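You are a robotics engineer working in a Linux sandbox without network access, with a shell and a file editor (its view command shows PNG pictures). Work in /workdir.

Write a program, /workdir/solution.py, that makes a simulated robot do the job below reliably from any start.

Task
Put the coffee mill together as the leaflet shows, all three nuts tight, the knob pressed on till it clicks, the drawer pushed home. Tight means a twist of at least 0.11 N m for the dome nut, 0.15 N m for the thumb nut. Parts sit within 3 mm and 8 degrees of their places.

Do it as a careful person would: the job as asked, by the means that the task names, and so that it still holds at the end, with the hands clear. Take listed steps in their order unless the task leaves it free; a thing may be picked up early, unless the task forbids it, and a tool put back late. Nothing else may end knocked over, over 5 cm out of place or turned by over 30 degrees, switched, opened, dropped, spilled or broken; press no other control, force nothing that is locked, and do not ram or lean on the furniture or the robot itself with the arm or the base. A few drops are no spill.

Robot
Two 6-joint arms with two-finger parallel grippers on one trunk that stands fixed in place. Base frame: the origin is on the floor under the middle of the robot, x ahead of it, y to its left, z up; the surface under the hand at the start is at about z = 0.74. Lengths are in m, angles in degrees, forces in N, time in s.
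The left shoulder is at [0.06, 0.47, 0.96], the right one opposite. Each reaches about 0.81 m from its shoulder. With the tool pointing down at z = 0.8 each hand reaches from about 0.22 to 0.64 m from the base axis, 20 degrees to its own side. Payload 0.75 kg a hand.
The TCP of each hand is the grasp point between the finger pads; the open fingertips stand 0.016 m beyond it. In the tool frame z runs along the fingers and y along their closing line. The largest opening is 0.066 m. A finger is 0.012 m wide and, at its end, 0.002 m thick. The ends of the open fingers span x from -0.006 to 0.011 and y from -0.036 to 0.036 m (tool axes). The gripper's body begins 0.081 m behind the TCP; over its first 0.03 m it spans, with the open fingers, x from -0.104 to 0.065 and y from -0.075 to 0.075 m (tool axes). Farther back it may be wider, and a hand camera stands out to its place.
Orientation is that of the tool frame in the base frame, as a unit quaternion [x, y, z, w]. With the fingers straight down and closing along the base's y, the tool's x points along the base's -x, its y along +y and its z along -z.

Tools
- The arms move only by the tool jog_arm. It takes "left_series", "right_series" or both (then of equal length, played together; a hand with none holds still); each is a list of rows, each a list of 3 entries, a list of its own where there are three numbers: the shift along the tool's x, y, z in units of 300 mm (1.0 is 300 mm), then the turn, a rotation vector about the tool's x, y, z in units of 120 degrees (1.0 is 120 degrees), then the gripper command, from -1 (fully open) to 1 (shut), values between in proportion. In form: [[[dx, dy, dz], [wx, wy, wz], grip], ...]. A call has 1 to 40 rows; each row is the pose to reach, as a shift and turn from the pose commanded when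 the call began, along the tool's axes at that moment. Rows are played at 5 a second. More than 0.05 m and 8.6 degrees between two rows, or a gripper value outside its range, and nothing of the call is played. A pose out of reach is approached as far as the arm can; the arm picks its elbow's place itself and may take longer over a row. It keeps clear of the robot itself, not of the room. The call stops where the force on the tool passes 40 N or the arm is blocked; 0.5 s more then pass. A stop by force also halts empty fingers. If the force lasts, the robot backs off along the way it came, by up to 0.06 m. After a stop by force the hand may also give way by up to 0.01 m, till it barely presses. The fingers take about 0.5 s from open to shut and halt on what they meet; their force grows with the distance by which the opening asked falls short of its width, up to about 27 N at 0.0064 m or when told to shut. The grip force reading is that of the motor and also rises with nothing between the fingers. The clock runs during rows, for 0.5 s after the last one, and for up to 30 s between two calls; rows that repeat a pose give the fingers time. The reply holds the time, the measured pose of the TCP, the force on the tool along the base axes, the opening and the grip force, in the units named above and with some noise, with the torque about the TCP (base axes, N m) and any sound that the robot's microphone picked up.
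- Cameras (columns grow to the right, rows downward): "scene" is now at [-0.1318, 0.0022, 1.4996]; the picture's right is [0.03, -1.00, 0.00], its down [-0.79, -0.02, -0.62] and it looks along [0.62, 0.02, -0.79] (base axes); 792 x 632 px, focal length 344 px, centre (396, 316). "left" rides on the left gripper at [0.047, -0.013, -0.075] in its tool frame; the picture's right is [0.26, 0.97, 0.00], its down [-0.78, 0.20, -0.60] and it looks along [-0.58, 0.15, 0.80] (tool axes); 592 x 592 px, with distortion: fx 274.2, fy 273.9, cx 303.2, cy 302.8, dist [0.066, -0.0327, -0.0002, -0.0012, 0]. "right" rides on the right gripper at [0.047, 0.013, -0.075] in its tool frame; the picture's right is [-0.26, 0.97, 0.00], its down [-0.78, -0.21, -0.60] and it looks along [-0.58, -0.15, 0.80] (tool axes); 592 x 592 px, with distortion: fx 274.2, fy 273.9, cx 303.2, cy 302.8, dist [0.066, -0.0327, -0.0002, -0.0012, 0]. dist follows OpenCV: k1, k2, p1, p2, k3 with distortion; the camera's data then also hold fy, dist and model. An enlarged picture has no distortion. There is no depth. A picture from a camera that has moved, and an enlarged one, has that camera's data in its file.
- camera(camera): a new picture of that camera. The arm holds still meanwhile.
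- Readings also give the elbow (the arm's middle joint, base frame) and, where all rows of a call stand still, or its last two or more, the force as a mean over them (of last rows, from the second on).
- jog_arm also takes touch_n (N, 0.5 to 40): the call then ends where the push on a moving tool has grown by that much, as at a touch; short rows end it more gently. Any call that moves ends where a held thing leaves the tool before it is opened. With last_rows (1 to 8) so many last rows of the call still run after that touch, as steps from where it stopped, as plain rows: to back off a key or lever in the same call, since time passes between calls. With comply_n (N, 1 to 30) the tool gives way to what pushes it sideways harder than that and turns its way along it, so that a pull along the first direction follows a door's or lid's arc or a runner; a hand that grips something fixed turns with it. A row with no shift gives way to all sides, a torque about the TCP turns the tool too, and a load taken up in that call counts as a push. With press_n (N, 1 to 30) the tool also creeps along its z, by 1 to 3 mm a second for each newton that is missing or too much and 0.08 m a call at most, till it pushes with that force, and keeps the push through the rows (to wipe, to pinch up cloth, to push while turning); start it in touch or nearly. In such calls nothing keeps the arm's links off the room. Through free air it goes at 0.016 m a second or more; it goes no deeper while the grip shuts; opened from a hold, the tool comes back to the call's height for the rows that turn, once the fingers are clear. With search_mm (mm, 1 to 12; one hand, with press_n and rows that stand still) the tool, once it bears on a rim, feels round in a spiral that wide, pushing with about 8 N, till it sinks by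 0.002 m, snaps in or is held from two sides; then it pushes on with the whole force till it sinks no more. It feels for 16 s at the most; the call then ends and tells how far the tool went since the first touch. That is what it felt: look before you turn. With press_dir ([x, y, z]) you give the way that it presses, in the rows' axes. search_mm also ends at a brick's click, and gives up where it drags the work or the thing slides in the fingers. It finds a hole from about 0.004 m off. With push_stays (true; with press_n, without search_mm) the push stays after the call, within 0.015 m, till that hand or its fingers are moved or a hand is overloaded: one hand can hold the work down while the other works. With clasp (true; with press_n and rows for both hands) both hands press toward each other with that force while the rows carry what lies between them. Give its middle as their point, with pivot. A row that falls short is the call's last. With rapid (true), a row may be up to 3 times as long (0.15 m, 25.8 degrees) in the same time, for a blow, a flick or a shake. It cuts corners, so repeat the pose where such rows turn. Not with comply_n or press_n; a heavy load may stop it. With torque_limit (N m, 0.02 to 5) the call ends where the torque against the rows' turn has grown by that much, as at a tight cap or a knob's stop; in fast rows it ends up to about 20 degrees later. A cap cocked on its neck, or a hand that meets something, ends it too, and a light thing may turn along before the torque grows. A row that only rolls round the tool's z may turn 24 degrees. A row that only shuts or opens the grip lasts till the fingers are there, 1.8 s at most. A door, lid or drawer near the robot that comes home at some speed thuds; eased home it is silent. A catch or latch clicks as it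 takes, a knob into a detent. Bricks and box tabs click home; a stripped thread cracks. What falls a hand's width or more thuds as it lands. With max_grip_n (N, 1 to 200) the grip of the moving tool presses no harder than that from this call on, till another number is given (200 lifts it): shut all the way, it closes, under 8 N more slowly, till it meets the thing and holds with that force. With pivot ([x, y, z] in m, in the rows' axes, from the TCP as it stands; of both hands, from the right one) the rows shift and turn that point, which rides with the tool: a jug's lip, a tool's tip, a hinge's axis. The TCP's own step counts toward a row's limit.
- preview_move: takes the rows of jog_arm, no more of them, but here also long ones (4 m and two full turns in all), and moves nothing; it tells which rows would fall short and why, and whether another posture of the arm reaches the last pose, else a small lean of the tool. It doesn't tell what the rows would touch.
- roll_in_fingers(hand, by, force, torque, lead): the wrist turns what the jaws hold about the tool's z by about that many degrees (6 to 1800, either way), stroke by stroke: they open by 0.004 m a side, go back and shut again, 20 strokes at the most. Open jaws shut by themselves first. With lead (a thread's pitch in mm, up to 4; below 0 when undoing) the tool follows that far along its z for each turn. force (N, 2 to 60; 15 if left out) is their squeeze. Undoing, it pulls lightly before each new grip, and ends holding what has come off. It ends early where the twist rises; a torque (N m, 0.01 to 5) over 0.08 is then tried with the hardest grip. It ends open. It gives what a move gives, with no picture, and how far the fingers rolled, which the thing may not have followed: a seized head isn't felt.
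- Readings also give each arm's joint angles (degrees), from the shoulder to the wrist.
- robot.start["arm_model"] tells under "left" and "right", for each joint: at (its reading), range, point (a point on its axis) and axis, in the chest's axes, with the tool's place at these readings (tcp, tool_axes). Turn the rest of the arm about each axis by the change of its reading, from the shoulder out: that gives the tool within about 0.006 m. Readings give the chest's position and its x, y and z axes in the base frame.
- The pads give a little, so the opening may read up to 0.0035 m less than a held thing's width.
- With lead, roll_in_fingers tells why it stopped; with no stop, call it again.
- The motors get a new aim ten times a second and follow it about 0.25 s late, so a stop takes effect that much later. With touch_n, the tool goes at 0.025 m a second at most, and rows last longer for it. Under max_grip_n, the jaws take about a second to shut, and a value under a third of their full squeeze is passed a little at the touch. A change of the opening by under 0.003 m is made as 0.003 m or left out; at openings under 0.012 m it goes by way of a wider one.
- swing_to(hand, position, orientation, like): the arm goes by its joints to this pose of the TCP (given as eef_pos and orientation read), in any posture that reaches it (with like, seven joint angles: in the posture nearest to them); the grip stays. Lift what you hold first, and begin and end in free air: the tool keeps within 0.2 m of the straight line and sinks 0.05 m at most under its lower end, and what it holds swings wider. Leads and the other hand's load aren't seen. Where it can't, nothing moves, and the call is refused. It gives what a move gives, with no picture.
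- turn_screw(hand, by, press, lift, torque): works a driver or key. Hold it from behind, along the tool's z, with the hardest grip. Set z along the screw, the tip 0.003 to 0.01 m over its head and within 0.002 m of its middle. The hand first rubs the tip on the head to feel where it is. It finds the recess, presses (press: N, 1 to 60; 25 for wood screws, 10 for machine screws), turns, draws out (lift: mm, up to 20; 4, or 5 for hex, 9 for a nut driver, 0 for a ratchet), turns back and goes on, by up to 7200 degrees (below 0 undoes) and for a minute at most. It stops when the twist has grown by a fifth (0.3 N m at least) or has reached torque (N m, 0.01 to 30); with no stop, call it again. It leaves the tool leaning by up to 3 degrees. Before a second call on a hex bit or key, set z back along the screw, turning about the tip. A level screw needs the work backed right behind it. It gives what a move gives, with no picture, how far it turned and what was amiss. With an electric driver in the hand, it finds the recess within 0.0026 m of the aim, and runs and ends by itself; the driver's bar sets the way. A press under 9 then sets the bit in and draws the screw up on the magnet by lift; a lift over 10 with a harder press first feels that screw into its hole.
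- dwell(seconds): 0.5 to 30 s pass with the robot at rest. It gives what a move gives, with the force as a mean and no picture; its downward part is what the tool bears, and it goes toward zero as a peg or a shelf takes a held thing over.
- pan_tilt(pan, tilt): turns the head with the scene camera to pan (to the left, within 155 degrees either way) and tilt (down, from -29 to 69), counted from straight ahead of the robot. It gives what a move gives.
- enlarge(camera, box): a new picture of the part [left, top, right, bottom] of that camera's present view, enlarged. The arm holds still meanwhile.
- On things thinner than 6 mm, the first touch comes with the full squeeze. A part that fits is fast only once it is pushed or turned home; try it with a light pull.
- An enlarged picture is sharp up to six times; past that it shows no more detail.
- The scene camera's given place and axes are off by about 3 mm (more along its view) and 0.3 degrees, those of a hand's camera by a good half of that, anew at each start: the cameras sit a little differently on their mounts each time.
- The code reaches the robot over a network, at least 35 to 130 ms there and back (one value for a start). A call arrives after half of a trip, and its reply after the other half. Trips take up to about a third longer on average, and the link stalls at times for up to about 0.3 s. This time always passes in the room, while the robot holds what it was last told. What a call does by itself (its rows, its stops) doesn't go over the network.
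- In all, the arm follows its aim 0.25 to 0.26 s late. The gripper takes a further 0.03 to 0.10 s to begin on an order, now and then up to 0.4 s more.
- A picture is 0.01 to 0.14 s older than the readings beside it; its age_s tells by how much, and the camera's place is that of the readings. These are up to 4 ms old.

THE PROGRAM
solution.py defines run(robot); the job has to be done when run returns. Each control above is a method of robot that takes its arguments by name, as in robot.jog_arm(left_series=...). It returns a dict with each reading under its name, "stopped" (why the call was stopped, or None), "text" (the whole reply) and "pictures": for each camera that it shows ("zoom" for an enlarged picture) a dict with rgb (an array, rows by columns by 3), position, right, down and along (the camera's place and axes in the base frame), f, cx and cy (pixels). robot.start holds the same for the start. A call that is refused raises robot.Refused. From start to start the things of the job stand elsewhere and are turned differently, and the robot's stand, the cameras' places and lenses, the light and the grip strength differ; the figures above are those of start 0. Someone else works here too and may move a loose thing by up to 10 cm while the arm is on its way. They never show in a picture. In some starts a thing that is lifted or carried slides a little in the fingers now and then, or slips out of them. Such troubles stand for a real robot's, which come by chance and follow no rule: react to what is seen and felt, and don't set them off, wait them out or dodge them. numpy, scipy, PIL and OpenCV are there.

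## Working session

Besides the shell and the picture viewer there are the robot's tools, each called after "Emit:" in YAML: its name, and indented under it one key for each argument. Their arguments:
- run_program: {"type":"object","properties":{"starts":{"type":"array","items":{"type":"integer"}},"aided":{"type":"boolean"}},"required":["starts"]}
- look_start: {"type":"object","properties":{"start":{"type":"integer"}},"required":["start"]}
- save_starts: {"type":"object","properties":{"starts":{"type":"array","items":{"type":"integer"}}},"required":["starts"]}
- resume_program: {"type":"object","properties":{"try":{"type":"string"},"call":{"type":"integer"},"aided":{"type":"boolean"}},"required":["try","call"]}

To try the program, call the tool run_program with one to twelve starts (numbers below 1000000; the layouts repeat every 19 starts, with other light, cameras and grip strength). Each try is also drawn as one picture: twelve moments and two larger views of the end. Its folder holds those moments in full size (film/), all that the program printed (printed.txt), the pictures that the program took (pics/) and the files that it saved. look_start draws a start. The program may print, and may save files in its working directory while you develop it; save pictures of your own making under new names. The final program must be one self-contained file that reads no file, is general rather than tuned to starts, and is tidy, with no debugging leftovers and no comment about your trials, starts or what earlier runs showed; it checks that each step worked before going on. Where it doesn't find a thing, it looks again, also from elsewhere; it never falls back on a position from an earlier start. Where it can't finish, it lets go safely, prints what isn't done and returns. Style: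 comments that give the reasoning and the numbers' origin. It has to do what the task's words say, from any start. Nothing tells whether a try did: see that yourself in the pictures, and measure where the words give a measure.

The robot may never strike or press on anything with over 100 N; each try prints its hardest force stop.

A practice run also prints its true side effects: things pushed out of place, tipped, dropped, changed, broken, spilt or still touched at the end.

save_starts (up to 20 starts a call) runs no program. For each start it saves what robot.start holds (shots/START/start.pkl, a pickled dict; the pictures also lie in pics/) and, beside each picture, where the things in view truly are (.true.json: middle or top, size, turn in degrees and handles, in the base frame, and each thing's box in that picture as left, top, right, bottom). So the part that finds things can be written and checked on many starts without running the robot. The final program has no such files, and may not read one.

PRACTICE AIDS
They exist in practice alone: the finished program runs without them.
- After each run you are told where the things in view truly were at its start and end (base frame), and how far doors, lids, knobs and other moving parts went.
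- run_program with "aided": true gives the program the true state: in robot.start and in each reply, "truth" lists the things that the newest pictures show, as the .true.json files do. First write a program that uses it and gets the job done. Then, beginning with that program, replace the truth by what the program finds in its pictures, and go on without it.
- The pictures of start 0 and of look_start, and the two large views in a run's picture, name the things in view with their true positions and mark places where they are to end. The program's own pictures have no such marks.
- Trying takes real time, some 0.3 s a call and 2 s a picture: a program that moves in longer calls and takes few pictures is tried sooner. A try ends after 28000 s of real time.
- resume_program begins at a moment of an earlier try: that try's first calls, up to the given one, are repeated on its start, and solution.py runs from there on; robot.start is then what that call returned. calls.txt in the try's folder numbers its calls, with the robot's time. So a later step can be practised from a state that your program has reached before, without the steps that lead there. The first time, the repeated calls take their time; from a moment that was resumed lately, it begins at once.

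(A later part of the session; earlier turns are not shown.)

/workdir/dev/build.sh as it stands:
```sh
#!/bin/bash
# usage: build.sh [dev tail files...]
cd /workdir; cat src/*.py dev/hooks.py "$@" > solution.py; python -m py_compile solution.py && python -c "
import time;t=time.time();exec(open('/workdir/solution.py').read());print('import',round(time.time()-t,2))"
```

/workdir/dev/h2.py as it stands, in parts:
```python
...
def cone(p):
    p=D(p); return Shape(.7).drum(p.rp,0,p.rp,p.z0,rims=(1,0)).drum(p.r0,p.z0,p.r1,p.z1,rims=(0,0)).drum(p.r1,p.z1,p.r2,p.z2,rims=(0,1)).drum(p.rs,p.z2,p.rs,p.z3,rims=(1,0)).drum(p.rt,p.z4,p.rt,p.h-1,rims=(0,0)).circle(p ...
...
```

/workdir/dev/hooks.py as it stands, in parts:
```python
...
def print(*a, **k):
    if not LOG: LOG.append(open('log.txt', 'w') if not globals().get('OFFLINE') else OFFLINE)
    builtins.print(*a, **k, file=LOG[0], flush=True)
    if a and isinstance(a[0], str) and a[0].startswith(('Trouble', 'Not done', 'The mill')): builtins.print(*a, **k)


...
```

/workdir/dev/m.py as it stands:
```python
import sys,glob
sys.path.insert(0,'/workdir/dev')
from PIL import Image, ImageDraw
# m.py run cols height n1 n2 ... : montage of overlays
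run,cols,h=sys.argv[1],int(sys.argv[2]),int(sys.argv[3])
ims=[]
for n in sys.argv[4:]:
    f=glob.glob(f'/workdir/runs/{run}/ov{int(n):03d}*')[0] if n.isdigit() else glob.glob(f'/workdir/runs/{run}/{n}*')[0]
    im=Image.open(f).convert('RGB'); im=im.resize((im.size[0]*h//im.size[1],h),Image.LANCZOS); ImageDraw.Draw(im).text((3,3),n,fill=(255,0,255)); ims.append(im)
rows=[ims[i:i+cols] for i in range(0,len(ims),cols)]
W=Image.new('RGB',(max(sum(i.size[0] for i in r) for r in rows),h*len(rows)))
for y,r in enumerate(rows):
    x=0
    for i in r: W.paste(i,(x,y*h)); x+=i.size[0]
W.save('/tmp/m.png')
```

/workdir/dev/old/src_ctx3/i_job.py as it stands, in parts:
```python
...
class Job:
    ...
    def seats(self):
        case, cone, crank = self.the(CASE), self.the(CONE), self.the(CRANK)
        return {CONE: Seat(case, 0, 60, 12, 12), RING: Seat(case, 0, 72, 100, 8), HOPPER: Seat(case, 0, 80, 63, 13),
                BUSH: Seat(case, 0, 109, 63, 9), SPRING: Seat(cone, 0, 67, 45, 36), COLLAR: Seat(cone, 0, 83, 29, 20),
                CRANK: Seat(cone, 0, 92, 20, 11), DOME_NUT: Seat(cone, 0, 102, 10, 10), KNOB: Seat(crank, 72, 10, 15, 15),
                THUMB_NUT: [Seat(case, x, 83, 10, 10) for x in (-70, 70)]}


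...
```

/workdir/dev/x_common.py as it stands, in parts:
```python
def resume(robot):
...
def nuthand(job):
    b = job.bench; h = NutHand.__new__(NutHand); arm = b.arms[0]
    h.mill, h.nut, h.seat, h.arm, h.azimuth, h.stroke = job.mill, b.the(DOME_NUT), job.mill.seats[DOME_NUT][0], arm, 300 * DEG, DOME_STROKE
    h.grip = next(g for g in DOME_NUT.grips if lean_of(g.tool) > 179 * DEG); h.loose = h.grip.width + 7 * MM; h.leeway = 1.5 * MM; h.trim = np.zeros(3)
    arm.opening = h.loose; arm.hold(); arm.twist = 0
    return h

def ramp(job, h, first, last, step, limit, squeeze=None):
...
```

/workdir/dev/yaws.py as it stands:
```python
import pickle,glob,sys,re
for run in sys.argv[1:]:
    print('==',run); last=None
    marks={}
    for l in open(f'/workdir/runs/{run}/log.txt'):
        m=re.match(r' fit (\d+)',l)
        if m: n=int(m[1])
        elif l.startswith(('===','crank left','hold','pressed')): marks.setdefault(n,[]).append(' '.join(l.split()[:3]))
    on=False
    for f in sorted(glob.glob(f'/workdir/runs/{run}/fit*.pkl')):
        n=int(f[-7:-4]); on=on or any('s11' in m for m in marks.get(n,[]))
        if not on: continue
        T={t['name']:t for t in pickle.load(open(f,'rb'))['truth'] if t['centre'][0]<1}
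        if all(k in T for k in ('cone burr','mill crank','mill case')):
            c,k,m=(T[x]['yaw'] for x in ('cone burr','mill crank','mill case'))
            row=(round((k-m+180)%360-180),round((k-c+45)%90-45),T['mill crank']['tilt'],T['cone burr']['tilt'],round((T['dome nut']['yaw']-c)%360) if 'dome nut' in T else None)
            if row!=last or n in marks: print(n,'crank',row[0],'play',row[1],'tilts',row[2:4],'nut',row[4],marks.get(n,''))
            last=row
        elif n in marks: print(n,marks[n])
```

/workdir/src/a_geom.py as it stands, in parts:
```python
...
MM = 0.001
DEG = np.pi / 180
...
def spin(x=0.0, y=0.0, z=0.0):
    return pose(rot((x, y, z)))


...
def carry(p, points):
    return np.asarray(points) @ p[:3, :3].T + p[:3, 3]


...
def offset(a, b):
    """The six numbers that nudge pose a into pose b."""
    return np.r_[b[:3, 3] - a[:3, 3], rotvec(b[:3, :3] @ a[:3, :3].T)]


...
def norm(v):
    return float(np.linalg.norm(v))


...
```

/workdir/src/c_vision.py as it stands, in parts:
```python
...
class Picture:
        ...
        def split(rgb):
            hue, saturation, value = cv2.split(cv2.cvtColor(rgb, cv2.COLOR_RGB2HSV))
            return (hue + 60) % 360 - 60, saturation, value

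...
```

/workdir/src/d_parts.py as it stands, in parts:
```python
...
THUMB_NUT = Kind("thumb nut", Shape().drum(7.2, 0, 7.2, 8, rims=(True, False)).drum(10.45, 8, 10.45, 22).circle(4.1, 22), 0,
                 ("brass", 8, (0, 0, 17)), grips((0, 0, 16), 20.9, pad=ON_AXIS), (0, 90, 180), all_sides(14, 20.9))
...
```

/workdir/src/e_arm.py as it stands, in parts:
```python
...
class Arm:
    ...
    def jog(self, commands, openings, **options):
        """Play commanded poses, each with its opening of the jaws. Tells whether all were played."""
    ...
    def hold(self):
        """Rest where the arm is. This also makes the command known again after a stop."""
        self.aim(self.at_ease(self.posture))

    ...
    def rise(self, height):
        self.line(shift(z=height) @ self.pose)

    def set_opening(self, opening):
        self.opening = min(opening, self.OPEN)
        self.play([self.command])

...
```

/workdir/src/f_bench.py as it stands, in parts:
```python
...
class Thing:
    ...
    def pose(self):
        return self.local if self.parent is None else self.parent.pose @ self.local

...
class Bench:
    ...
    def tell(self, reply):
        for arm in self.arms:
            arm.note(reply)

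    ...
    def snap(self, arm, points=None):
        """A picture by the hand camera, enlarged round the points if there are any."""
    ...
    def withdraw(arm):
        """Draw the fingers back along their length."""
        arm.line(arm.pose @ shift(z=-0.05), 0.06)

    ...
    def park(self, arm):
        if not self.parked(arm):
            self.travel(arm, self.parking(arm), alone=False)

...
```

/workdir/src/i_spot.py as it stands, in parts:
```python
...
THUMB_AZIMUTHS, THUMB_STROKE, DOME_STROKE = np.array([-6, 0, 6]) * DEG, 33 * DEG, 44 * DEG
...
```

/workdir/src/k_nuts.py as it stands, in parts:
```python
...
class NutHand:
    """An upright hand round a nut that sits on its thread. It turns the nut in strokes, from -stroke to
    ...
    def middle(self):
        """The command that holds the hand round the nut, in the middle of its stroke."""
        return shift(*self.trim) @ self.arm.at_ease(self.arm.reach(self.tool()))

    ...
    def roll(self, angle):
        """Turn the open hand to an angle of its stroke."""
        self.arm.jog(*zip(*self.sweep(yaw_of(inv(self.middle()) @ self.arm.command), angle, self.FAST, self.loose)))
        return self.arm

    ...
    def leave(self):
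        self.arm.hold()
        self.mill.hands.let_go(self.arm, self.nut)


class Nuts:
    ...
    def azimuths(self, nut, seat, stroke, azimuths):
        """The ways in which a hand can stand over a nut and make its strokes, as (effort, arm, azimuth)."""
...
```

Emit:
resume_program:
  try: "041_start1"
  call: 916
  aided: true

```text
start 1: the program ran to its end; ended at 1481 s after 74 calls; force stops 0; side effects: none; picture: runs/042_start1/film.png
truly, at the start (base frame, m): mill case middle [0.374, 0.015, 0.786], turned 111.0 degrees; cone burr middle [0.433, 0.292, 0.796], turned -53.0 degrees; ring burr middle [0.575, 0.14, 0.751], turned 68.0 degrees; bean hopper middle [0.397, -0.265, 0.759], turned -110.0 degrees; shaft bush middle [0.503, 0.524, 0.749], turned -99.0 degrees; burr spring middle [0.321, 0.227, 0.748], turned 91.0 degrees; thrust collar middle [0.6, -0.22, 0.744], turned 178.0 degrees; mill crank middle [0.562, 0.029, 0.752], turned 112.0 degrees; grounds drawer middle [0.558, -0.081, 0.76], turned 72.0 degrees; thumb nut middle [0.504, 0.264, 0.751], turned -94.0 degrees; thumb nut middle [0.645, -0.183, 0.751], turned 68.0 degrees; dome nut middle [0.521, -0.275, 0.748], turned 28.0 degrees; crank knob middle [0.582, -0.418, 0.753], turned 148.0 degrees
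truly, at the end (base frame, m): mill case middle [0.369, 0.033, 0.786], turned 36.0 degrees; cone burr middle [0.37, 0.032, 0.856], turned 48.0 degrees; ring burr middle [0.369, 0.033, 0.823], turned 35.0 degrees; bean hopper middle [0.37, 0.033, 0.839], turned 36.0 degrees; shaft bush middle [0.37, 0.032, 0.858], turned -144.0 degrees; thrust collar middle [0.371, 0.032, 0.887], turned -134.0 degrees; mill crank middle [0.399, 0.007, 0.903], turned -41.0 degrees; grounds drawer middle [0.558, -0.081, 0.76], turned 72.0 degrees; thumb nut middle [0.312, -0.008, 0.835], turned -150.0 degrees; thumb nut middle [0.426, 0.074, 0.835], turned 85.0 degrees; dome nut middle [0.372, 0.031, 0.912], turned 137.0 degrees; crank knob middle [0.582, -0.418, 0.753], turned 148.0 degrees; coffee mill leaflet middle [0.758, 0.14, 0.873], turned -88.0 degrees; parts block middle [0.5, 0.39, 0.752], turned -90.0 degrees
 14 tilts 3 2 nut 47 z [0.905, 0.922] cz 0.905
-28 read -29.3 twist 0.27 gap 23.1 z 0.3 | crank -54 play 16 tilts 3 3 nut 47 z [0.904, 0.922] cz 0.905
-20 read -20.7 twist 0.18 gap 22.7 z 0.1 | crank -54 play 14 tilts 3 3 nut 47 z [0.904, 0.922] cz 0.905
-12 read -13.1 twist 0.33 gap 22.4 z 0.2 | crank -54 play 17 tilts 3 3 nut 47 z [0.904, 0.922] cz 0.905
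open crank -52 play 9 tilts 3 2 nut 47 z [0.904, 0.921] cz 0.904
-- ramp -44 44 idle -0.05 miss [-0.7 -1.2  1.1]
-44 read -44.0 twist -0.01 gap 22.9 z 1.1 | crank -52 play 8 tilts 2 2 nut 47 z [0.904, 0.921] cz 0.904
-36 read -37.1 twist 0.22 gap 22.9 z 1.1 | crank -53 play 14 tilts 2 2 nut 47 z [0.904, 0.921] cz 0.904
-28 read -29.2 twist 0.24 gap 23.1 z 1.5 | crank -53 play 16 tilts 3 2 nut 47 z [0.904, 0.921] cz 0.904
-20 read -20.8 twist 0.18 gap 22.7 z 1.6 | crank -54 play 14 tilts 3 3 nut 47 z [0.904, 0.921] cz 0.904
-12 read -13.1 twist 0.30 gap 22.4 z 1.6 | crank -54 play 17 tilts 3 3 nut 47 z [0.904, 0.921] cz 0.904
open crank -52 play 8 tilts 3 2 nut 46 z [0.904, 0.921] cz 0.904
-- ramp 30 -30 idle -0.01 miss [-0.  -0.3  1.5]
30 read 30.1 twist 0.00 gap 22.7 z 1.4 | crank -52 play 8 tilts 3 2 nut 47 z [0.904, 0.921] cz 0.904
25 read 25.0 twist -0.01 gap 22.7 z 1.4 | crank -47 play 8 tilts 3 2 nut 47 z [0.904, 0.921] cz 0.904
20 read 20.4 twist -0.02 gap 22.7 z 1.4 | crank -43 play 7 tilts 3 2 nut 47 z [0.904, 0.921] cz 0.904
15 read 15.3 twist -0.04 gap 22.7 z 1.4 | crank -41 play 5 tilts 3 2 nut 48 z [0.904, 0.921] cz 0.904
10 read 10.6 twist -0.06 gap 22.7 z 1.4 | crank -41 play 4 tilts 3 2 nut 52 z [0.904, 0.921] cz 0.904
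5 read 5.4 twist -0.07 gap 22.7 z 1.3 | crank -41 play 3 tilts 3 2 nut 56 z [0.904, 0.921] cz 0.904
0 read 0.4 twist -0.05 gap 22.7 z 1.4 | crank -41 play 3 tilts 3 2 nut 61 z [0.904, 0.921] cz 0.904
-5 read -4.4 twist -0.03 gap 22.7 z 1.4 | crank -41 play 2 tilts 3 2 nut 65 z [0.904, 0.921] cz 0.904
-10 read -9.4 twist -0.04 gap 22.7 z 1.4 | crank -41 play 2 tilts 3 2 nut 70 z [0.904, 0.921] cz 0.904
-15 read -14.6 twist -0.04 gap 22.7 z 1.4 | crank -41 play 2 tilts 3 2 nut 75 z [0.904, 0.921] cz 0.904
-20 read -19.9 twist -0.05 gap 22.7 z 1.4 | crank -41 play 2 tilts 4 2 nut 80 z [0.904, 0.921] cz 0.904
-25 read -24.7 twist -0.06 gap 22.7 z 1.4 | crank -41 play 1 tilts 4 2 nut 84 z [0.904, 0.921] cz 0.904
-30 read -29.6 twist -0.06 gap 22.7 z 1.3 | crank -41 play 1 tilts 4 2 nut 89 z [0.904, 0.921] cz 0.904
open crank -41 play 1 tilts 3 2 nut 89 z [0.904, 0.921] cz 0.903
```

```bash
cd /workdir; cat runs/042_start1/printed.txt | cut -c1-140 | head -30
```

```text
start crank -51 play 8 tilts 3 2 nut 53 z [0.904, 0.921] cz 0.904
-- ramp -44 44 idle -0.04 miss [ 0.6 -0.1  0.2]
-44 read -44.1 twist -0.05 gap 22.9 z 0.1 | crank -51 play 8 tilts 3 2 nut 54 z [0.904, 0.921] cz 0.904
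-36 read -36.5 twist 0.09 gap 22.9 z 0.1 | crank -52 play 8 tilts 3 2 nut 47 z [0.904, 0.921] cz 0.904
-28 read -29.2 twist 0.16 gap 22.9 z 0.4 | crank -53 play 13 tilts 3 2 nut 47 z [0.904, 0.921] cz 0.904
-20 read -21.2 twist 0.19 gap 22.4 z 0.3 | crank -53 play 14 tilts 3 3 nut 47 z [0.904, 0.921] cz 0.904
-12 read -13.4 twist 0.30 gap 22.4 z 0.4 | crank -53 play 17 tilts 3 3 nut 47 z [0.904, 0.921] cz 0.904
open crank -52 play 8 tilts 3 2 nut 47 z [0.904, 0.921] cz 0.904
-- ramp -44 44 idle -0.01 miss [-0.6 -0.9  1.3]
-44 read -44.1 twist -0.01 gap 23.1 z 1.2 | crank -52 play 8 tilts 3 2 nut 47 z [0.904, 0.921] cz 0.904
-36 read -36.9 twist 0.17 gap 23.1 z -0.2 | crank -53 play 14 tilts 3 2 nut 47 z [0.905, 0.922] cz 0.905
-28 read -29.3 twist 0.27 gap 23.1 z 0.3 | crank -54 play 16 tilts 3 3 nut 47 z [0.904, 0.922] cz 0.905
-20 read -20.7 twist 0.18 gap 22.7 z 0.1 | crank -54 play 14 tilts 3 3 nut 47 z [0.904, 0.922] cz 0.905
-12 read -13.1 twist 0.33 gap 22.4 z 0.2 | crank -54 play 17 tilts 3 3 nut 47 z [0.904, 0.922] cz 0.905
open crank -52 play 9 tilts 3 2 nut 47 z [0.904, 0.921] cz 0.904
-- ramp -44 44 idle -0.05 miss [-0.7 -1.2  1.1]
-44 read -44.0 twist -0.01 gap 22.9 z 1.1 | crank -52 play 8 tilts 2 2 nut 47 z [0.904, 0.921] cz 0.904
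-36 read -37.1 twist 0.22 gap 22.9 z 1.1 | crank -53 play 14 tilts 2 2 nut 47 z [0.904, 0.921] cz 0.904
-28 read -29.2 twist 0.24 gap 23.1 z 1.5 | crank -53 play 16 tilts 3 2 nut 47 z [0.904, 0.921] cz 0.904
-20 read -20.8 twist 0.18 gap 22.7 z 1.6 | crank -54 play 14 tilts 3 3 nut 47 z [0.904, 0.921] cz 0.904
-12 read -13.1 twist 0.30 gap 22.4 z 1.6 | crank -54 play 17 tilts 3 3 nut 47 z [0.904, 0.921] cz 0.904
open crank -52 play 8 tilts 3 2 nut 46 z [0.904, 0.921] cz 0.904
-- ramp 30 -30 idle -0.01 miss [-0.  -0.3  1.5]
30 read 30.1 twist 0.00 gap 22.7 z 1.4 | crank -52 play 8 tilts 3 2 nut 47 z [0.904, 0.921] cz 0.904
25 read 25.0 twist -0.01 gap 22.7 z 1.4 | crank -47 play 8 tilts 3 2 nut 47 z [0.904, 0.921] cz 0.904
20 read 20.4 twist -0.02 gap 22.7 z 1.4 | crank -43 play 7 tilts 3 2 nut 47 z [0.904, 0.921] cz 0.904
15 read 15.3 twist -0.04 gap 22.7 z 1.4 | crank -41 play 5 tilts 3 2 nut 48 z [0.904, 0.921] cz 0.904
10 read 10.6 twist -0.06 gap 22.7 z 1.4 | crank -41 play 4 tilts 3 2 nut 52 z [0.904, 0.921] cz 0.904
5 read 5.4 twist -0.07 gap 22.7 z 1.3 | crank -41 play 3 tilts 3 2 nut 56 z [0.904, 0.921] cz 0.904
0 read 0.4 twist -0.05 gap 22.7 z 1.4 | crank -41 play 3 tilts 3 2 nut 61 z [0.904, 0.921] cz 0.904
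```

```bash
cd /workdir; cat >> dev/x_common.py <<'E'

def truth_thumb(job, arm, note=''):
    job.bench.snap(arm)
    s = ' '.join(f"yaw {t['yaw']} z {t['foot_top_z'][0]}" for t in job.bench.robot.truth if t['name'] == 'thumb nut' and norm(np.array(t['centre'][:2]) - arm.pose[:2, 3]) < .03)
    builtins.print(note, s)
E
cat > dev/x2.py <<'E'

def run(robot):
    global truth
    job = resume(robot); h = nuthand(job); b = job.bench
    holder = b.arms[1]; holder.opening = 0.028; holder.hold(); b.withdraw(holder); b.park(holder)
    h.leave()
    truth = truth_thumb
    seat = job.mill.seats[THUMB_NUT][0]
    nut = min((t for t in b.things if t.kind is THUMB_NUT), key=lambda nut: norm(offset(nut.pose, seat.pose())[:2]))
    _, arm, azimuth = job.nuts.azimuths(nut, seat, THUMB_STROKE, THUMB_AZIMUTHS)[0]
    h = NutHand(job.mill, nut, seat, arm, azimuth, THUMB_STROKE)
    ramp(job, h, 16, -16, -4, 0.3)
    ramp(job, h, -24, 24, 6, 0.3)
    ramp(job, h, 16, -16, -4, 0.3)
E
bash dev/build.sh dev/blob.py dev/x_common.py dev/x2.py; python dev/yaws.py $(ls -d runs/03[3-9]_* runs/040_* | sed 's/runs\///') 2>/dev/null | grep -B3 -A3 "crank left -[0-9][0-9]" | head -50
```

```text
(no output)
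```

Emit:
resume_program:
  try: "041_start1"
  call: 916
  aided: true

```text
start 1: the program ran to its end; ended at 1493 s after 71 calls; force stops 0; side effects: none; picture: runs/043_start1/film.png
truly, at the start (base frame, m): mill case middle [0.374, 0.015, 0.786], turned 111.0 degrees; cone burr middle [0.433, 0.292, 0.796], turned -53.0 degrees; ring burr middle [0.575, 0.14, 0.751], turned 68.0 degrees; bean hopper middle [0.397, -0.265, 0.759], turned -110.0 degrees; shaft bush middle [0.503, 0.524, 0.749], turned -99.0 degrees; burr spring middle [0.321, 0.227, 0.748], turned 91.0 degrees; thrust collar middle [0.6, -0.22, 0.744], turned 178.0 degrees; mill crank middle [0.562, 0.029, 0.752], turned 112.0 degrees; grounds drawer middle [0.558, -0.081, 0.76], turned 72.0 degrees; thumb nut middle [0.504, 0.264, 0.751], turned -94.0 degrees; thumb nut middle [0.645, -0.183, 0.751], turned 68.0 degrees; dome nut middle [0.521, -0.275, 0.748], turned 28.0 degrees; crank knob middle [0.582, -0.418, 0.753], turned 148.0 degrees
truly, at the end (base frame, m): mill case middle [0.369, 0.032, 0.786], turned 36.0 degrees; cone burr middle [0.37, 0.032, 0.856], turned 32.0 degrees; ring burr middle [0.369, 0.033, 0.823], turned 35.0 degrees; bean hopper middle [0.369, 0.032, 0.839], turned 36.0 degrees; shaft bush middle [0.37, 0.032, 0.858], turned -144.0 degrees; burr spring middle [0.371, 0.031, 0.875], turned 109.0 degrees; thrust collar middle [0.371, 0.031, 0.887], turned -134.0 degrees; mill crank middle [0.394, 0.002, 0.904], turned -52.0 degrees; grounds drawer middle [0.558, -0.081, 0.76], turned 72.0 degrees; thumb nut middle [0.312, -0.009, 0.835], turned -140.0 degrees; thumb nut middle [0.425, 0.074, 0.835], turned 85.0 degrees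; dome nut middle [0.372, 0.03, 0.912], turned 85.0 degrees; crank knob middle [0.582, -0.418, 0.753], turned 148.0 degrees; parts block middle [0.5, 0.39, 0.752], turned -90.0 degrees
-- ramp 16 -16 idle -0.03 miss [-0.2  0.   1.3]
16 read 15.9 twist 0.00 gap 19.8 z 1.2 | yaw -150.0 z 0.824
12 read 13.1 twist -0.28 gap 19.8 z 1.3 | yaw -150.0 z 0.824
8 read 8.9 twist -0.15 gap 19.8 z 1.3 | yaw -150.0 z 0.824
4 read 4.4 twist -0.10 gap 19.8 z 1.3 | yaw -149.0 z 0.824
0 read 0.6 twist -0.07 gap 19.6 z 1.3 | yaw -149.0 z 0.824
-4 read -3.2 twist -0.13 gap 19.4 z 1.3 | yaw -149.0 z 0.824
-8 read -6.6 twist -0.33 gap 19.4 z 1.3 | yaw -149.0 z 0.824
open yaw -148.0 z 0.824
-- ramp -24 24 idle -0.02 miss [0.4 0.  1.5]
-24 read -24.0 twist -0.07 gap 19.8 z 1.4 | yaw -148.0 z 0.824
-18 read -19.0 twist 0.20 gap 19.8 z 1.1 | yaw -149.0 z 0.824
-12 read -13.0 twist 0.18 gap 19.8 z 1.2 | yaw -149.0 z 0.824
-6 read -7.0 twist 0.17 gap 19.4 z 1.2 | yaw -149.0 z 0.824
0 read -1.4 twist 0.31 gap 19.4 z 1.2 | yaw -149.0 z 0.824
open yaw -149.0 z 0.824
-- ramp 16 -16 idle -0.0 miss [0.9 0.9 1.1]
16 read 15.8 twist -0.03 gap 19.8 z 1.0 | yaw -149.0 z 0.824
12 read 13.2 twist -0.25 gap 19.8 z 1.0 | yaw -149.0 z 0.824
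8 read 8.9 twist -0.26 gap 19.8 z 1.0 | yaw -148.0 z 0.824
4 read 4.8 twist -0.23 gap 19.8 z 1.0 | yaw -148.0 z 0.824
0 read 0.7 twist -0.13 gap 19.6 z 1.0 | yaw -148.0 z 0.824
-4 read -3.3 twist -0.20 gap 19.4 z 1.0 | yaw -148.0 z 0.824
-8 read -7.2 twist -0.24 gap 19.4 z 1.0 | yaw -147.0 z 0.824
-12 read -10.8 twist -0.28 gap 19.4 z 1.0 | yaw -144.0 z 0.824
-16 read -14.7 twist -0.28 gap 19.4 z 1.0 | yaw -140.0 z 0.824
open yaw -140.0 z 0.824
```

```bash
cd /workdir; cat > dev/x3.py <<'E'

def side(job, name):
    b = job.bench; p = b.snap(b.arms[1], carry(job.mill.cone.pose, list(product((-.018, .018), (-.018, .018), (.06, .12)))))
    cv2.imwrite(name, p.rgb[..., ::-1])

def run(robot):
    job = resume(robot); h = nuthand(job); b = job.bench; holder = b.arms[1]; holder.opening = 0.028
    side(job, 'side0.png')
    ramp(job, h, 40, -44, -42, 1)
    ramp(job, h, 40, -44, -42, 1)
    side(job, 'side1.png')
    for _ in range(3): ramp(job, h, -44, 44, 22, 0.25)
    side(job, 'side2.png')
    builtins.print('holder up'); holder.hold(); z = holder.pose[2, 3]; holder.rise(0.005); builtins.print((holder.pose[2, 3] - z) / MM)
    ramp(job, h, -44, 44, 22, 0.25)
    builtins.print('press'); arm = h.roll(-44 * DEG); m = h.middle(); arm.set_opening(0)
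    arm.jog([m @ spin(z=a * DEG) for a in range(-44, 10, 3)], [0] * 40, press_n=8); truth(job, arm, f'{arm.twist:.2f}'); arm.hold(); arm.set_opening(h.loose)
    ramp(job, h, -44, -44, 22, 0.25)
    h.roll(0)
    r = b.robot.roll_in_fingers(hand='left', by=90, force=25, torque=0.25, lead=1); b.tell(r); builtins.print([l for l in r['text'].split('\n') if not l.startswith(('left_', 'right_', 'chest', 'truth'))])
    truth(job, arm, 'rolled'); side(job, 'side3.png')
E
bash dev/build.sh dev/blob.py dev/x_common.py dev/x3.py
```

```text
(no output)
```

Emit:
resume_program:
  try: "041_start1"
  call: 916
  aided: true

```text
start 1: the program crashed; ended at 1435 s after 7 calls; force stops 0; side effects: cm crank is still touched; cm dome is still touched; picture: runs/044_start1/film.png
truly, at the start (base frame, m): mill case middle [0.374, 0.015, 0.786], turned 111.0 degrees; cone burr middle [0.433, 0.292, 0.796], turned -53.0 degrees; ring burr middle [0.575, 0.14, 0.751], turned 68.0 degrees; bean hopper middle [0.397, -0.265, 0.759], turned -110.0 degrees; shaft bush middle [0.503, 0.524, 0.749], turned -99.0 degrees; burr spring middle [0.321, 0.227, 0.748], turned 91.0 degrees; thrust collar middle [0.6, -0.22, 0.744], turned 178.0 degrees; mill crank middle [0.562, 0.029, 0.752], turned 112.0 degrees; grounds drawer middle [0.558, -0.081, 0.76], turned 72.0 degrees; thumb nut middle [0.504, 0.264, 0.751], turned -94.0 degrees; thumb nut middle [0.645, -0.183, 0.751], turned 68.0 degrees; dome nut middle [0.521, -0.275, 0.748], turned 28.0 degrees; crank knob middle [0.582, -0.418, 0.753], turned 148.0 degrees
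truly, at the end (base frame, m): mill case middle [0.369, 0.033, 0.786], turned 36.0 degrees; cone burr middle [0.37, 0.032, 0.856], turned 31.0 degrees; ring burr middle [0.369, 0.033, 0.823], turned 35.0 degrees; bean hopper middle [0.369, 0.033, 0.839], turned 36.0 degrees; shaft bush middle [0.37, 0.032, 0.858], turned -144.0 degrees; burr spring middle [0.371, 0.031, 0.875], turned 109.0 degrees; thrust collar middle [0.372, 0.032, 0.888], turned -134.0 degrees; mill crank middle [0.395, 0.003, 0.904], turned -52.0 degrees; grounds drawer middle [0.558, -0.081, 0.76], turned 72.0 degrees; thumb nut middle [0.312, -0.008, 0.835], turned -150.0 degrees; thumb nut middle [0.426, 0.074, 0.835], turned 85.0 degrees; dome nut middle [0.373, 0.031, 0.912], turned 85.0 degrees; crank knob middle [0.582, -0.418, 0.753], turned 148.0 degrees; coffee mill leaflet middle [0.758, 0.14, 0.873], turned -88.0 degrees; parts block middle [0.5, 0.39, 0.752], turned -90.0 degrees
-- ramp 40 -44 idle 0.02 miss [ 0.1 -0.8  0.1]
40 read 39.9 twist -0.00 gap 23.1 z 0.1 | crank -52 play 7 tilts 3 2 nut 54 z [0.904, 0.921] cz 0.904
Traceback (most recent call last):
  File "solution.py", line 2732, in run
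    ramp(job, h, 40, -44, -42, 1)
    ~~~~^^^^^^^^^^^^^^^^^^^^^^^^^
  File "solution.py", line 2715, in ramp
    arm.jog([middle @ spin(z=a * DEG)] * 2, [op] * 2)
    ~~~~~~~^^^^^^^^^^^^^^^^^^^^^^^^^^^^^^^^^^^^^^^^^^
  File "solution.py", line 772, in jog
    reply = self.robot.jog_arm(**{self.side + "_series": rows}, **options)
  File "solution.py", line 2543, in call
    r = getattr(self.r, name)(**kw)
Refused: row 1 steps farther than a row can; nothing moved
```

```bash
cd /workdir; cat runs/044_start1/printed.txt | cut -c1-400; python dev/m.py 044_start1 2 560 side0 side1 side2 side3
```

```text
-- ramp 40 -44 idle 0.02 miss [ 0.1 -0.8  0.1]
40 read 39.9 twist -0.00 gap 23.1 z 0.1 | crank -52 play 7 tilts 3 2 nut 54 z [0.904, 0.921] cz 0.904
Traceback (most recent call last):
  File "solution.py", line 2732, in run
    ramp(job, h, 40, -44, -42, 1)
    ~~~~^^^^^^^^^^^^^^^^^^^^^^^^^
  File "solution.py", line 2715, in ramp
    arm.jog([middle @ spin(z=a * DEG)] * 2, [op] * 2)
    ~~~~~~~^^^^^^^^^^^^^^^^^^^^^^^^^^^^^^^^^^^^^^^^^^
  File "solution.py", line 772, in jog
    reply = self.robot.jog_arm(**{self.side + "_series": rows}, **options)
  File "solution.py", line 2543, in call
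    r = getattr(self.r, name)(**kw)
Refused: row 1 steps farther than a row can; nothing movedTraceback (most recent call last):
  File "/workdir/dev/m.py", line 8, in <module>
    f=glob.glob(f'/workdir/runs/{run}/ov{int(n):03d}*')[0] if n.isdigit() else glob.glob(f'/workdir/runs/{run}/{n}*')[0]
                                                                               ~~~~~~~~~~~~~~~~~~~~~~~~~~~~~~~~~~~~~~^^^
IndexError: list index out of range
```

```bash
cd /workdir; ls; wc -l src/*; cat dev/x_common.py; cat dev/x3.py; cat dev/build.sh
```

```text
__pycache__
dev
log.txt
pics
runs
shots
solution.py
src
start0
   117 src/a_geom.py
   121 src/b_shape.py
   237 src/c_vision.py
   158 src/d_parts.py
   269 src/e_arm.py
   299 src/f_bench.py
   207 src/g_survey.py
   273 src/h_hands.py
   170 src/i_spot.py
   366 src/j_mill.py
   212 src/k_nuts.py
    94 src/l_run.py
  2523 total

def resume(robot):
    spy = Spy(robot); job = load_state(BLOB, spy); JOB.append(job); b = job.bench
    d = pickle.loads(zlib.decompress(base64.b64decode(FIT))); old = b.things; b.things = []
    for k, l, p in d['things']: t = next(t for t in old if t.kind.name == k and t not in b.things); t.local = l; b.things.append(t)
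    for t, (_, _, p) in zip(b.things, d['things']): t.parent = None if p is None else b.things[p] if isinstance(p, int) else b.arms[p == 'right']
    for i, axes, spread, pivot, x in d['doubts']: b.things[i].local = nudged(b.things[i].local, x @ axes, pivot)
    b.tell(robot.dwell(seconds=0.5))
    return job

def truth(job, arm, note=''):
    job.bench.snap(arm)
    T = {t['name']: t for t in job.bench.robot.truth if t['centre'][0] < 1}
    try:
        c, k, n = (T[x]['yaw'] for x in ('cone burr', 'mill crank', 'dome nut'))
        s = f"crank {k:.0f} play {(k-c+45)%90-45:.0f} tilts {T['mill crank']['tilt']} {T['cone burr']['tilt']} nut {(n-c)%360:.0f} z {T['dome nut']['foot_top_z']} cz {T['mill crank']['centre'][2]}"
    except KeyError as e: s = 'missing ' + str(e)
    print('T', note, s); builtins.print(note, s)

def nuthand(job):
    b = job.bench; h = NutHand.__new__(NutHand); arm = b.arms[0]
    h.mill, h.nut, h.seat, h.arm, h.azimuth, h.stroke = job.mill, b.the(DOME_NUT), job.mill.seats[DOME_NUT][0], arm, 300 * DEG, DOME_STROKE
    h.grip = next(g for g in DOME_NUT.grips if lean_of(g.tool) > 179 * DEG); h.loose = h.grip.width + 7 * MM; h.leeway = 1.5 * MM; h.trim = np.zeros(3)
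    arm.opening = h.loose; arm.hold(); arm.twist = 0
    return h

def ramp(job, h, first, last, step, limit, squeeze=None):
    arm = h.roll(first * DEG)
    for _ in range(2):
        if abs(h.miss()[2]) > h.leeway:
            if h.miss()[2] > 0: arm.rise(h.miss()[2] + 0.012)
            h.descend(first * DEG); h.roll(first * DEG)
    idle = arm.twist; middle = h.middle(); op = 0.0 if squeeze is None else h.grip.width - squeeze
    builtins.print('-- ramp', first, last, 'idle', round(idle, 2), 'miss', h.miss() / MM)
    for a in np.arange(first, last + step / 2, step):
        arm.jog([middle @ spin(z=a * DEG)] * 2, [op] * 2)
        truth(job, arm, f'{a:.0f} read {yaw_of(inv(middle) @ arm.read) / DEG:.1f} twist {arm.twist:.2f} gap {arm.gap / MM:.1f} z {h.miss()[2] / MM:.1f} |')
        if abs(arm.twist) > limit or arm.stopped: break
    arm.set_opening(h.loose); truth(job, arm, 'open')

def truth_thumb(job, arm, note=''):
    job.bench.snap(arm)
    s = ' '.join(f"yaw {t['yaw']} z {t['foot_top_z'][0]}" for t in job.bench.robot.truth if t['name'] == 'thumb nut' and norm(np.array(t['centre'][:2]) - arm.pose[:2, 3]) < .03)
    builtins.print(note, s)

def side(job, name):
    b = job.bench; p = b.snap(b.arms[1], carry(job.mill.cone.pose, list(product((-.018, .018), (-.018, .018), (.06, .12)))))
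    cv2.imwrite(name, p.rgb[..., ::-1])

def run(robot):
    job = resume(robot); h = nuthand(job); b = job.bench; holder = b.arms[1]; holder.opening = 0.028
    side(job, 'side0.png')
    ramp(job, h, 40, -44, -42, 1)
    ramp(job, h, 40, -44, -42, 1)
    side(job, 'side1.png')
    for _ in range(3): ramp(job, h, -44, 44, 22, 0.25)
    side(job, 'side2.png')
    builtins.print('holder up'); holder.hold(); z = holder.pose[2, 3]; holder.rise(0.005); builtins.print((holder.pose[2, 3] - z) / MM)
    ramp(job, h, -44, 44, 22, 0.25)
    builtins.print('press'); arm = h.roll(-44 * DEG); m = h.middle(); arm.set_opening(0)
    arm.jog([m @ spin(z=a * DEG) for a in range(-44, 10, 3)], [0] * 40, press_n=8); truth(job, arm, f'{arm.twist:.2f}'); arm.hold(); arm.set_opening(h.loose)
    ramp(job, h, -44, -44, 22, 0.25)
    h.roll(0)
    r = b.robot.roll_in_fingers(hand='left', by=90, force=25, torque=0.25, lead=1); b.tell(r); builtins.print([l for l in r['text'].split('\n') if not l.startswith(('left_', 'right_', 'chest', 'truth'))])
    truth(job, arm, 'rolled'); side(job, 'side3.png')
#!/bin/bash
# usage: build.sh [dev tail files...]
cd /workdir; cat src/*.py dev/hooks.py "$@" > solution.py; python -m py_compile solution.py && python -c "
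import time;t=time.time();exec(open('/workdir/solution.py').read());print('import',round(time.time()-t,2))"
```

```bash
cd /workdir; cat src/k_nuts.py
```

```text
# ---------------------------------------------------------------- the nuts

class NutHand:
    """An upright hand round a nut that sits on its thread. It turns the nut in strokes, from -stroke to
    stroke about its azimuth in the case's frame. The threads are right-handed, with 1 mm of pitch."""

    FAST = 23 * DEG  # the robot's limit for a row that only rolls is 24 degrees
    LIGHT = 4.5 * MM  # this squeeze gives two thirds of the full grip
    # The task asks for 0.11 and 0.15 N m. The reading is up to 0.06 off, and the pads slip at about 0.3.
    TWIST = 0.22
    SEATED = 3.5 * MM  # a nut starts 6 to 7 mm above its seat; seen from above, its height is up to 2.5 mm off

    def __init__(self, mill, nut, seat, arm, azimuth, stroke):
        self.mill, self.nut, self.seat, self.arm, self.azimuth, self.stroke = mill, nut, seat, arm, azimuth, stroke
        self.grip = next(grip for grip in nut.kind.grips if lean_of(grip.tool) > 179 * DEG)
        self.loose = self.grip.width + 7 * MM
        # The dome nut is low: fingers that are higher slip off it, lower ones grip the crank's hub as well.
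        self.leeway = 1.5 * MM if nut.kind is DOME_NUT else 4 * MM
        self.trim = np.zeros(3)  # makes up for the arm's drift while the wrist rocks
        mill.bench.travel(arm, shift(z=HOVER) @ self.tool())
        self.look()
        self.descend(0)

    def tool(self, angle=0.0):
        axes = self.mill.case.pose @ spin(z=self.azimuth) @ spin(y=np.pi) @ spin(z=angle)
        return pose(axes, carry(self.nut.pose, self.grip.tool[:3, 3]))

    def miss(self):
        return self.arm.miss(self.tool(), ON_AXIS)

    def descend(self, angle):
        self.arm.opening = self.loose + 3 * MM
        if self.arm.creep(self.tool(angle), ON_AXIS, fine=12 * MM) > 4 * MM:
            raise Trouble(f"the fingers met something above the {self.nut.kind.name}")

    def look(self):
        """Measure how far the nut still is above its seat."""
        self.seat.assume(self.nut, (inv(self.seat.pose()) @ self.nut.pose)[2, 3])
        if self.mill.see(self.arm, self.nut.corners, Doubt(self.nut, (0.3, 0.3, 1), 0))[self.nut] < 0.4:
            raise Trouble(f"the {self.nut.kind.name} is not on its thread")
        self.mill.compare(self.nut)  # dev
        return self.seat.height(self.nut)

    def middle(self):
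        """The command that holds the hand round the nut, in the middle of its stroke."""
        return shift(*self.trim) @ self.arm.at_ease(self.arm.reach(self.tool()))

    def sweep(self, first, last, pace, opening):
        middle = self.middle()
        return [(middle @ spin(z=angle), opening) for angle in np.linspace(first, last, int(abs(last - first) / pace) + 2)]

    def roll(self, angle):
        """Turn the open hand to an angle of its stroke."""
        self.arm.jog(*zip(*self.sweep(yaw_of(inv(self.middle()) @ self.arm.command), angle, self.FAST, self.loose)))
        return self.arm

    def turn(self, span, pace, squeeze, count=1, **options):
        """Strokes through the angle span, at pace a row, with the jaws asked that much narrower than the
        nut. Tells the twist that the nut bore at the end, infinite if that stopped the hand."""
        arm = self.roll(-span / 2)
        # The arm sinks at a stop and when the nut drags it along. Only a new descent mends that.
        for _ in range(2):
            if abs(self.miss()[2]) > self.leeway:
                print('settle', self.miss() / MM)  # dev
                if self.miss()[2] > 0:
                    arm.rise(self.miss()[2] + 0.012)
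                self.descend(-span / 2)
                self.roll(-span / 2)
        print('hand', self.miss() / MM, 'trim', self.trim / MM)  # dev
        idle = arm.twist  # dev
        rows = self.sweep(-span / 2, span / 2, pace, self.grip.width - squeeze)
        rows += (self.sweep(span / 2, -span / 2, self.FAST, self.loose) + rows) * (count - 1)
        if arm.jog(*zip(*rows[:40]), **options) and count > 1:
            self.trim = np.clip(self.trim + 0.6 * self.miss(), -6 * MM, 6 * MM)
        twist = np.inf if "torque" in arm.stopped else 0 if arm.stopped else arm.twist
        print('turn', round(twist, 2), 'idle', round(idle, 2), round(arm.gap / MM, 1), arm.force, round(yaw_of(inv(self.middle()) @ arm.read) / DEG), 'end', round(self.miss()[2] / MM, 1))  # dev
        arm.set_opening(self.loose)
        return twist

    def run_down(self):
        """Spin the nut down with a light grip, till it resists or gets no lower. Tells its height."""
        height = self.seat.height(self.nut)
        for _ in range(10):
            # Five strokes take it down by about 0.7 mm.
            for _ in range(3):
                resists = self.turn(2 * self.stroke, self.FAST, self.LIGHT, 5, torque_limit=0.12) > 0.13
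                if resists:
                    break
                self.nut.local = shift(z=-0.6 * MM) @ self.nut.local
            before, height = height, self.look()
            if resists and height < self.SEATED or before - height < 0.5 * MM and not resists:
                break
        return height

    def tighten(self, span):
        """Run the nut down, then turn it slowly with the full grip till it has twice borne the twist."""
        for _ in range(5):
            if self.run_down() < self.SEATED:
                firm = (self.turn(span, 2.5 * DEG, self.grip.width, torque_limit=self.TWIST) > self.TWIST for _ in range(5))
                if any(firm) and any(firm) and self.look() < self.SEATED:
                    return
        raise Trouble(f"the {self.nut.kind.name} does not get tight")

    def turn_crank(self, direction, back):
        """Turn the shaft by the dome nut till the crank points that way in the case's frame. It goes
        clockwise, which cannot undo the nut, unless the other way is shorter than back."""
        for _ in range(20):
            self.mill.see_crank(self.roll(angle) for angle in (0, self.stroke, -self.stroke))
            self.look()
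            left = (yaw_of(inv(self.mill.case.pose) @ self.mill.crank.pose) - direction + back) % (2 * np.pi) - back
            print('crank left', round(left / DEG))  # dev
            if abs(left) <= 10 * DEG:
                return
            self.turn(np.clip(left, -2 * self.stroke, 2 * self.stroke), 7 * DEG, self.LIGHT)
        raise Trouble("the crank does not turn")

    def leave(self):
        self.arm.hold()
        self.mill.hands.let_go(self.arm, self.nut)


class Nuts:
    """Puts the nuts on and tightens them."""

    # The shaft turns freely, so the other hand holds the crank. Its open jaws come from outside, nearly level
    # so as to pass under the first hand, and reach 18 mm past the crank's pin on both sides.
    HOLDS = grips((0, 0, 0), 28, (0,), (-60, -70, -80), np.array([2, 0, -2]) * MM)
    # The crank's end hangs 10 mm low till the nut is down. The fingers cover it in both places.
    CRANK_END, APPROACH = np.array([72, 0, 2]) * MM, 0.05

    def __init__(self, mill):
        self.mill, self.bench, self.hands = mill, mill.bench, mill.hands

    def azimuths(self, nut, seat, stroke, azimuths):
        """The ways in which a hand can stand over a nut and make its strokes, as (effort, arm, azimuth)."""
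        place = carry(seat.pose(seat.rest), [0, 0, 0.02])
        tools = np.array([pose(self.mill.case.pose @ spin(z=azimuth) @ spin(y=np.pi), place) for azimuth in azimuths])
        ways = [(effort, arm, azimuth) for arm in self.bench.arms
                for effort, azimuth in zip(stroke_effort(arm, tools, stroke), azimuths) if effort < np.inf]
        if not ways:
            raise Trouble(f"no hand reaches the {nut.kind.name} upright")
        return sorted(ways, key=lambda way: way[0])

    def thumb_nut(self, number):
        seat = self.mill.seats[THUMB_NUT][number]
        nuts = [nut for nut in self.bench.placed if nut.kind is THUMB_NUT]
        nuts = [nut for nut in nuts if nut.parent is None or norm(offset(nut.pose, seat.pose())[:2]) < 0.02]
        if not nuts:
            raise Trouble("a thumb nut is not to be seen")
        nut = min(nuts, key=lambda nut: norm(offset(nut.pose, seat.pose())[:2]))
        self.mill.put_in(nut, seat)
        outward = np.pi * (seat.local[0, 3] > 0)
        _, arm, azimuth = self.azimuths(nut, seat, THUMB_STROKE, outward + THUMB_AZIMUTHS)[0]
        hand = NutHand(self.mill, nut, seat, arm, azimuth, THUMB_STROKE)
        # Pads that slip for longer roll the hand off the nut.
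        hand.tighten(28 * DEG)
        hand.leave()

    def plan_hold(self, nut, seat):
        """Which hand turns the dome nut at which azimuth, and in which direction and how the other one holds
        the crank. It has to be on the side away from the robot's trunk."""
        case, crank, choices = self.mill.case, self.mill.crank, []
        directions = np.arange(-90, 91, 5) * DEG - yaw_of(case.pose)
        for effort, arm, azimuth in self.azimuths(nut, seat, DOME_STROKE, np.arange(0, 360, 30) * DEG):
            holder = self.bench.other(arm)
            for direction, hold in product(directions, self.HOLDS):
                tool = pose(case.pose @ spin(z=direction), crank.pose[:3, 3]) @ shift(*self.CRANK_END) @ hold.tool
                tools = np.array([tool, tool @ shift(z=-self.APPROACH)])
                choices.append((effort + holder.strain(tools).mean(), arm, azimuth, direction, hold, tools))
        choices = sorted((choice for choice in choices if choice[0] < np.inf), key=lambda choice: choice[0])
        obstacles = self.bench.obstacles(crank)
        for room, (cost, arm, azimuth, direction, hold, tools) in product((0.015, 0.008, 0.002), choices):
            holder = self.bench.other(arm)
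            over = pose(case.pose @ spin(z=azimuth) @ spin(y=np.pi), carry(seat.pose(), [0, 0, 0.018]))
            swept = sum((arm.body(arm.links.inverse(over @ spin(z=turn)), 0.032) for turn in np.linspace(-1, 1, 5) * DOME_STROKE), [])
            if all(min(self.bench.clearance(holder, holder.reach(tool), hold.width, obstacles + swept, room)) >= room for tool in tools):
                print('hold', round(cost, 1), arm.side, round(azimuth / DEG), round(direction / DEG), round(180 - lean_of(hold.tool) / DEG), room)  # dev
                return arm, azimuth, direction, hold
        raise Trouble("no hand can hold the crank")

    def dome_nut(self):
        def holding():
            end = carry(standing(*crank.pose[:3, 3], yaw_of(crank.pose)), self.CRANK_END)
            return pose(self.mill.case.pose @ spin(z=direction), end) @ hold.tool

        nut, seat, crank = self.bench.the(DOME_NUT), self.mill.seats[DOME_NUT][0], self.mill.crank
        self.bench.face_case()
        if nut.parent is seat.parent:
            self.mill.find_crank()
        self.mill.put_in(nut, seat)
        self.mill.checkpoint('dome_on')  # dev
        arm, azimuth, direction, hold = self.plan_hold(nut, seat)
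        hand, holder = NutHand(self.mill, nut, seat, arm, azimuth, DOME_STROKE), self.bench.other(arm)
        hand.turn_crank(direction, 10 * DEG)
        holder.opening = hold.width
        self.bench.travel(holder, holding() @ shift(z=-self.APPROACH), alone=False)
        if self.bench.measure([self.bench.snap(holder)], self.mill.doubts())[crank] < 0.4:
            raise Trouble("the crank is not where it was seen")
        if holder.creep(holding(), way=holding()[:3, 2], fine=20 * MM, pace=4 * MM) > 5 * MM:
            raise Trouble("the fingers met the crank's end")
        holder.hold()
        # The play of the square and of the holding hand takes up half of a stroke.
        hand.tighten(2 * DOME_STROKE)
        # The nut has drawn the crank level.
        self.mill.seats[CRANK][0].assume(crank, 0)
        self.bench.withdraw(holder)
        self.bench.park(holder)
        # In the leaflet the crank points along the case's x.
        hand.turn_crank(0, 90 * DEG)
        hand.leave()
```

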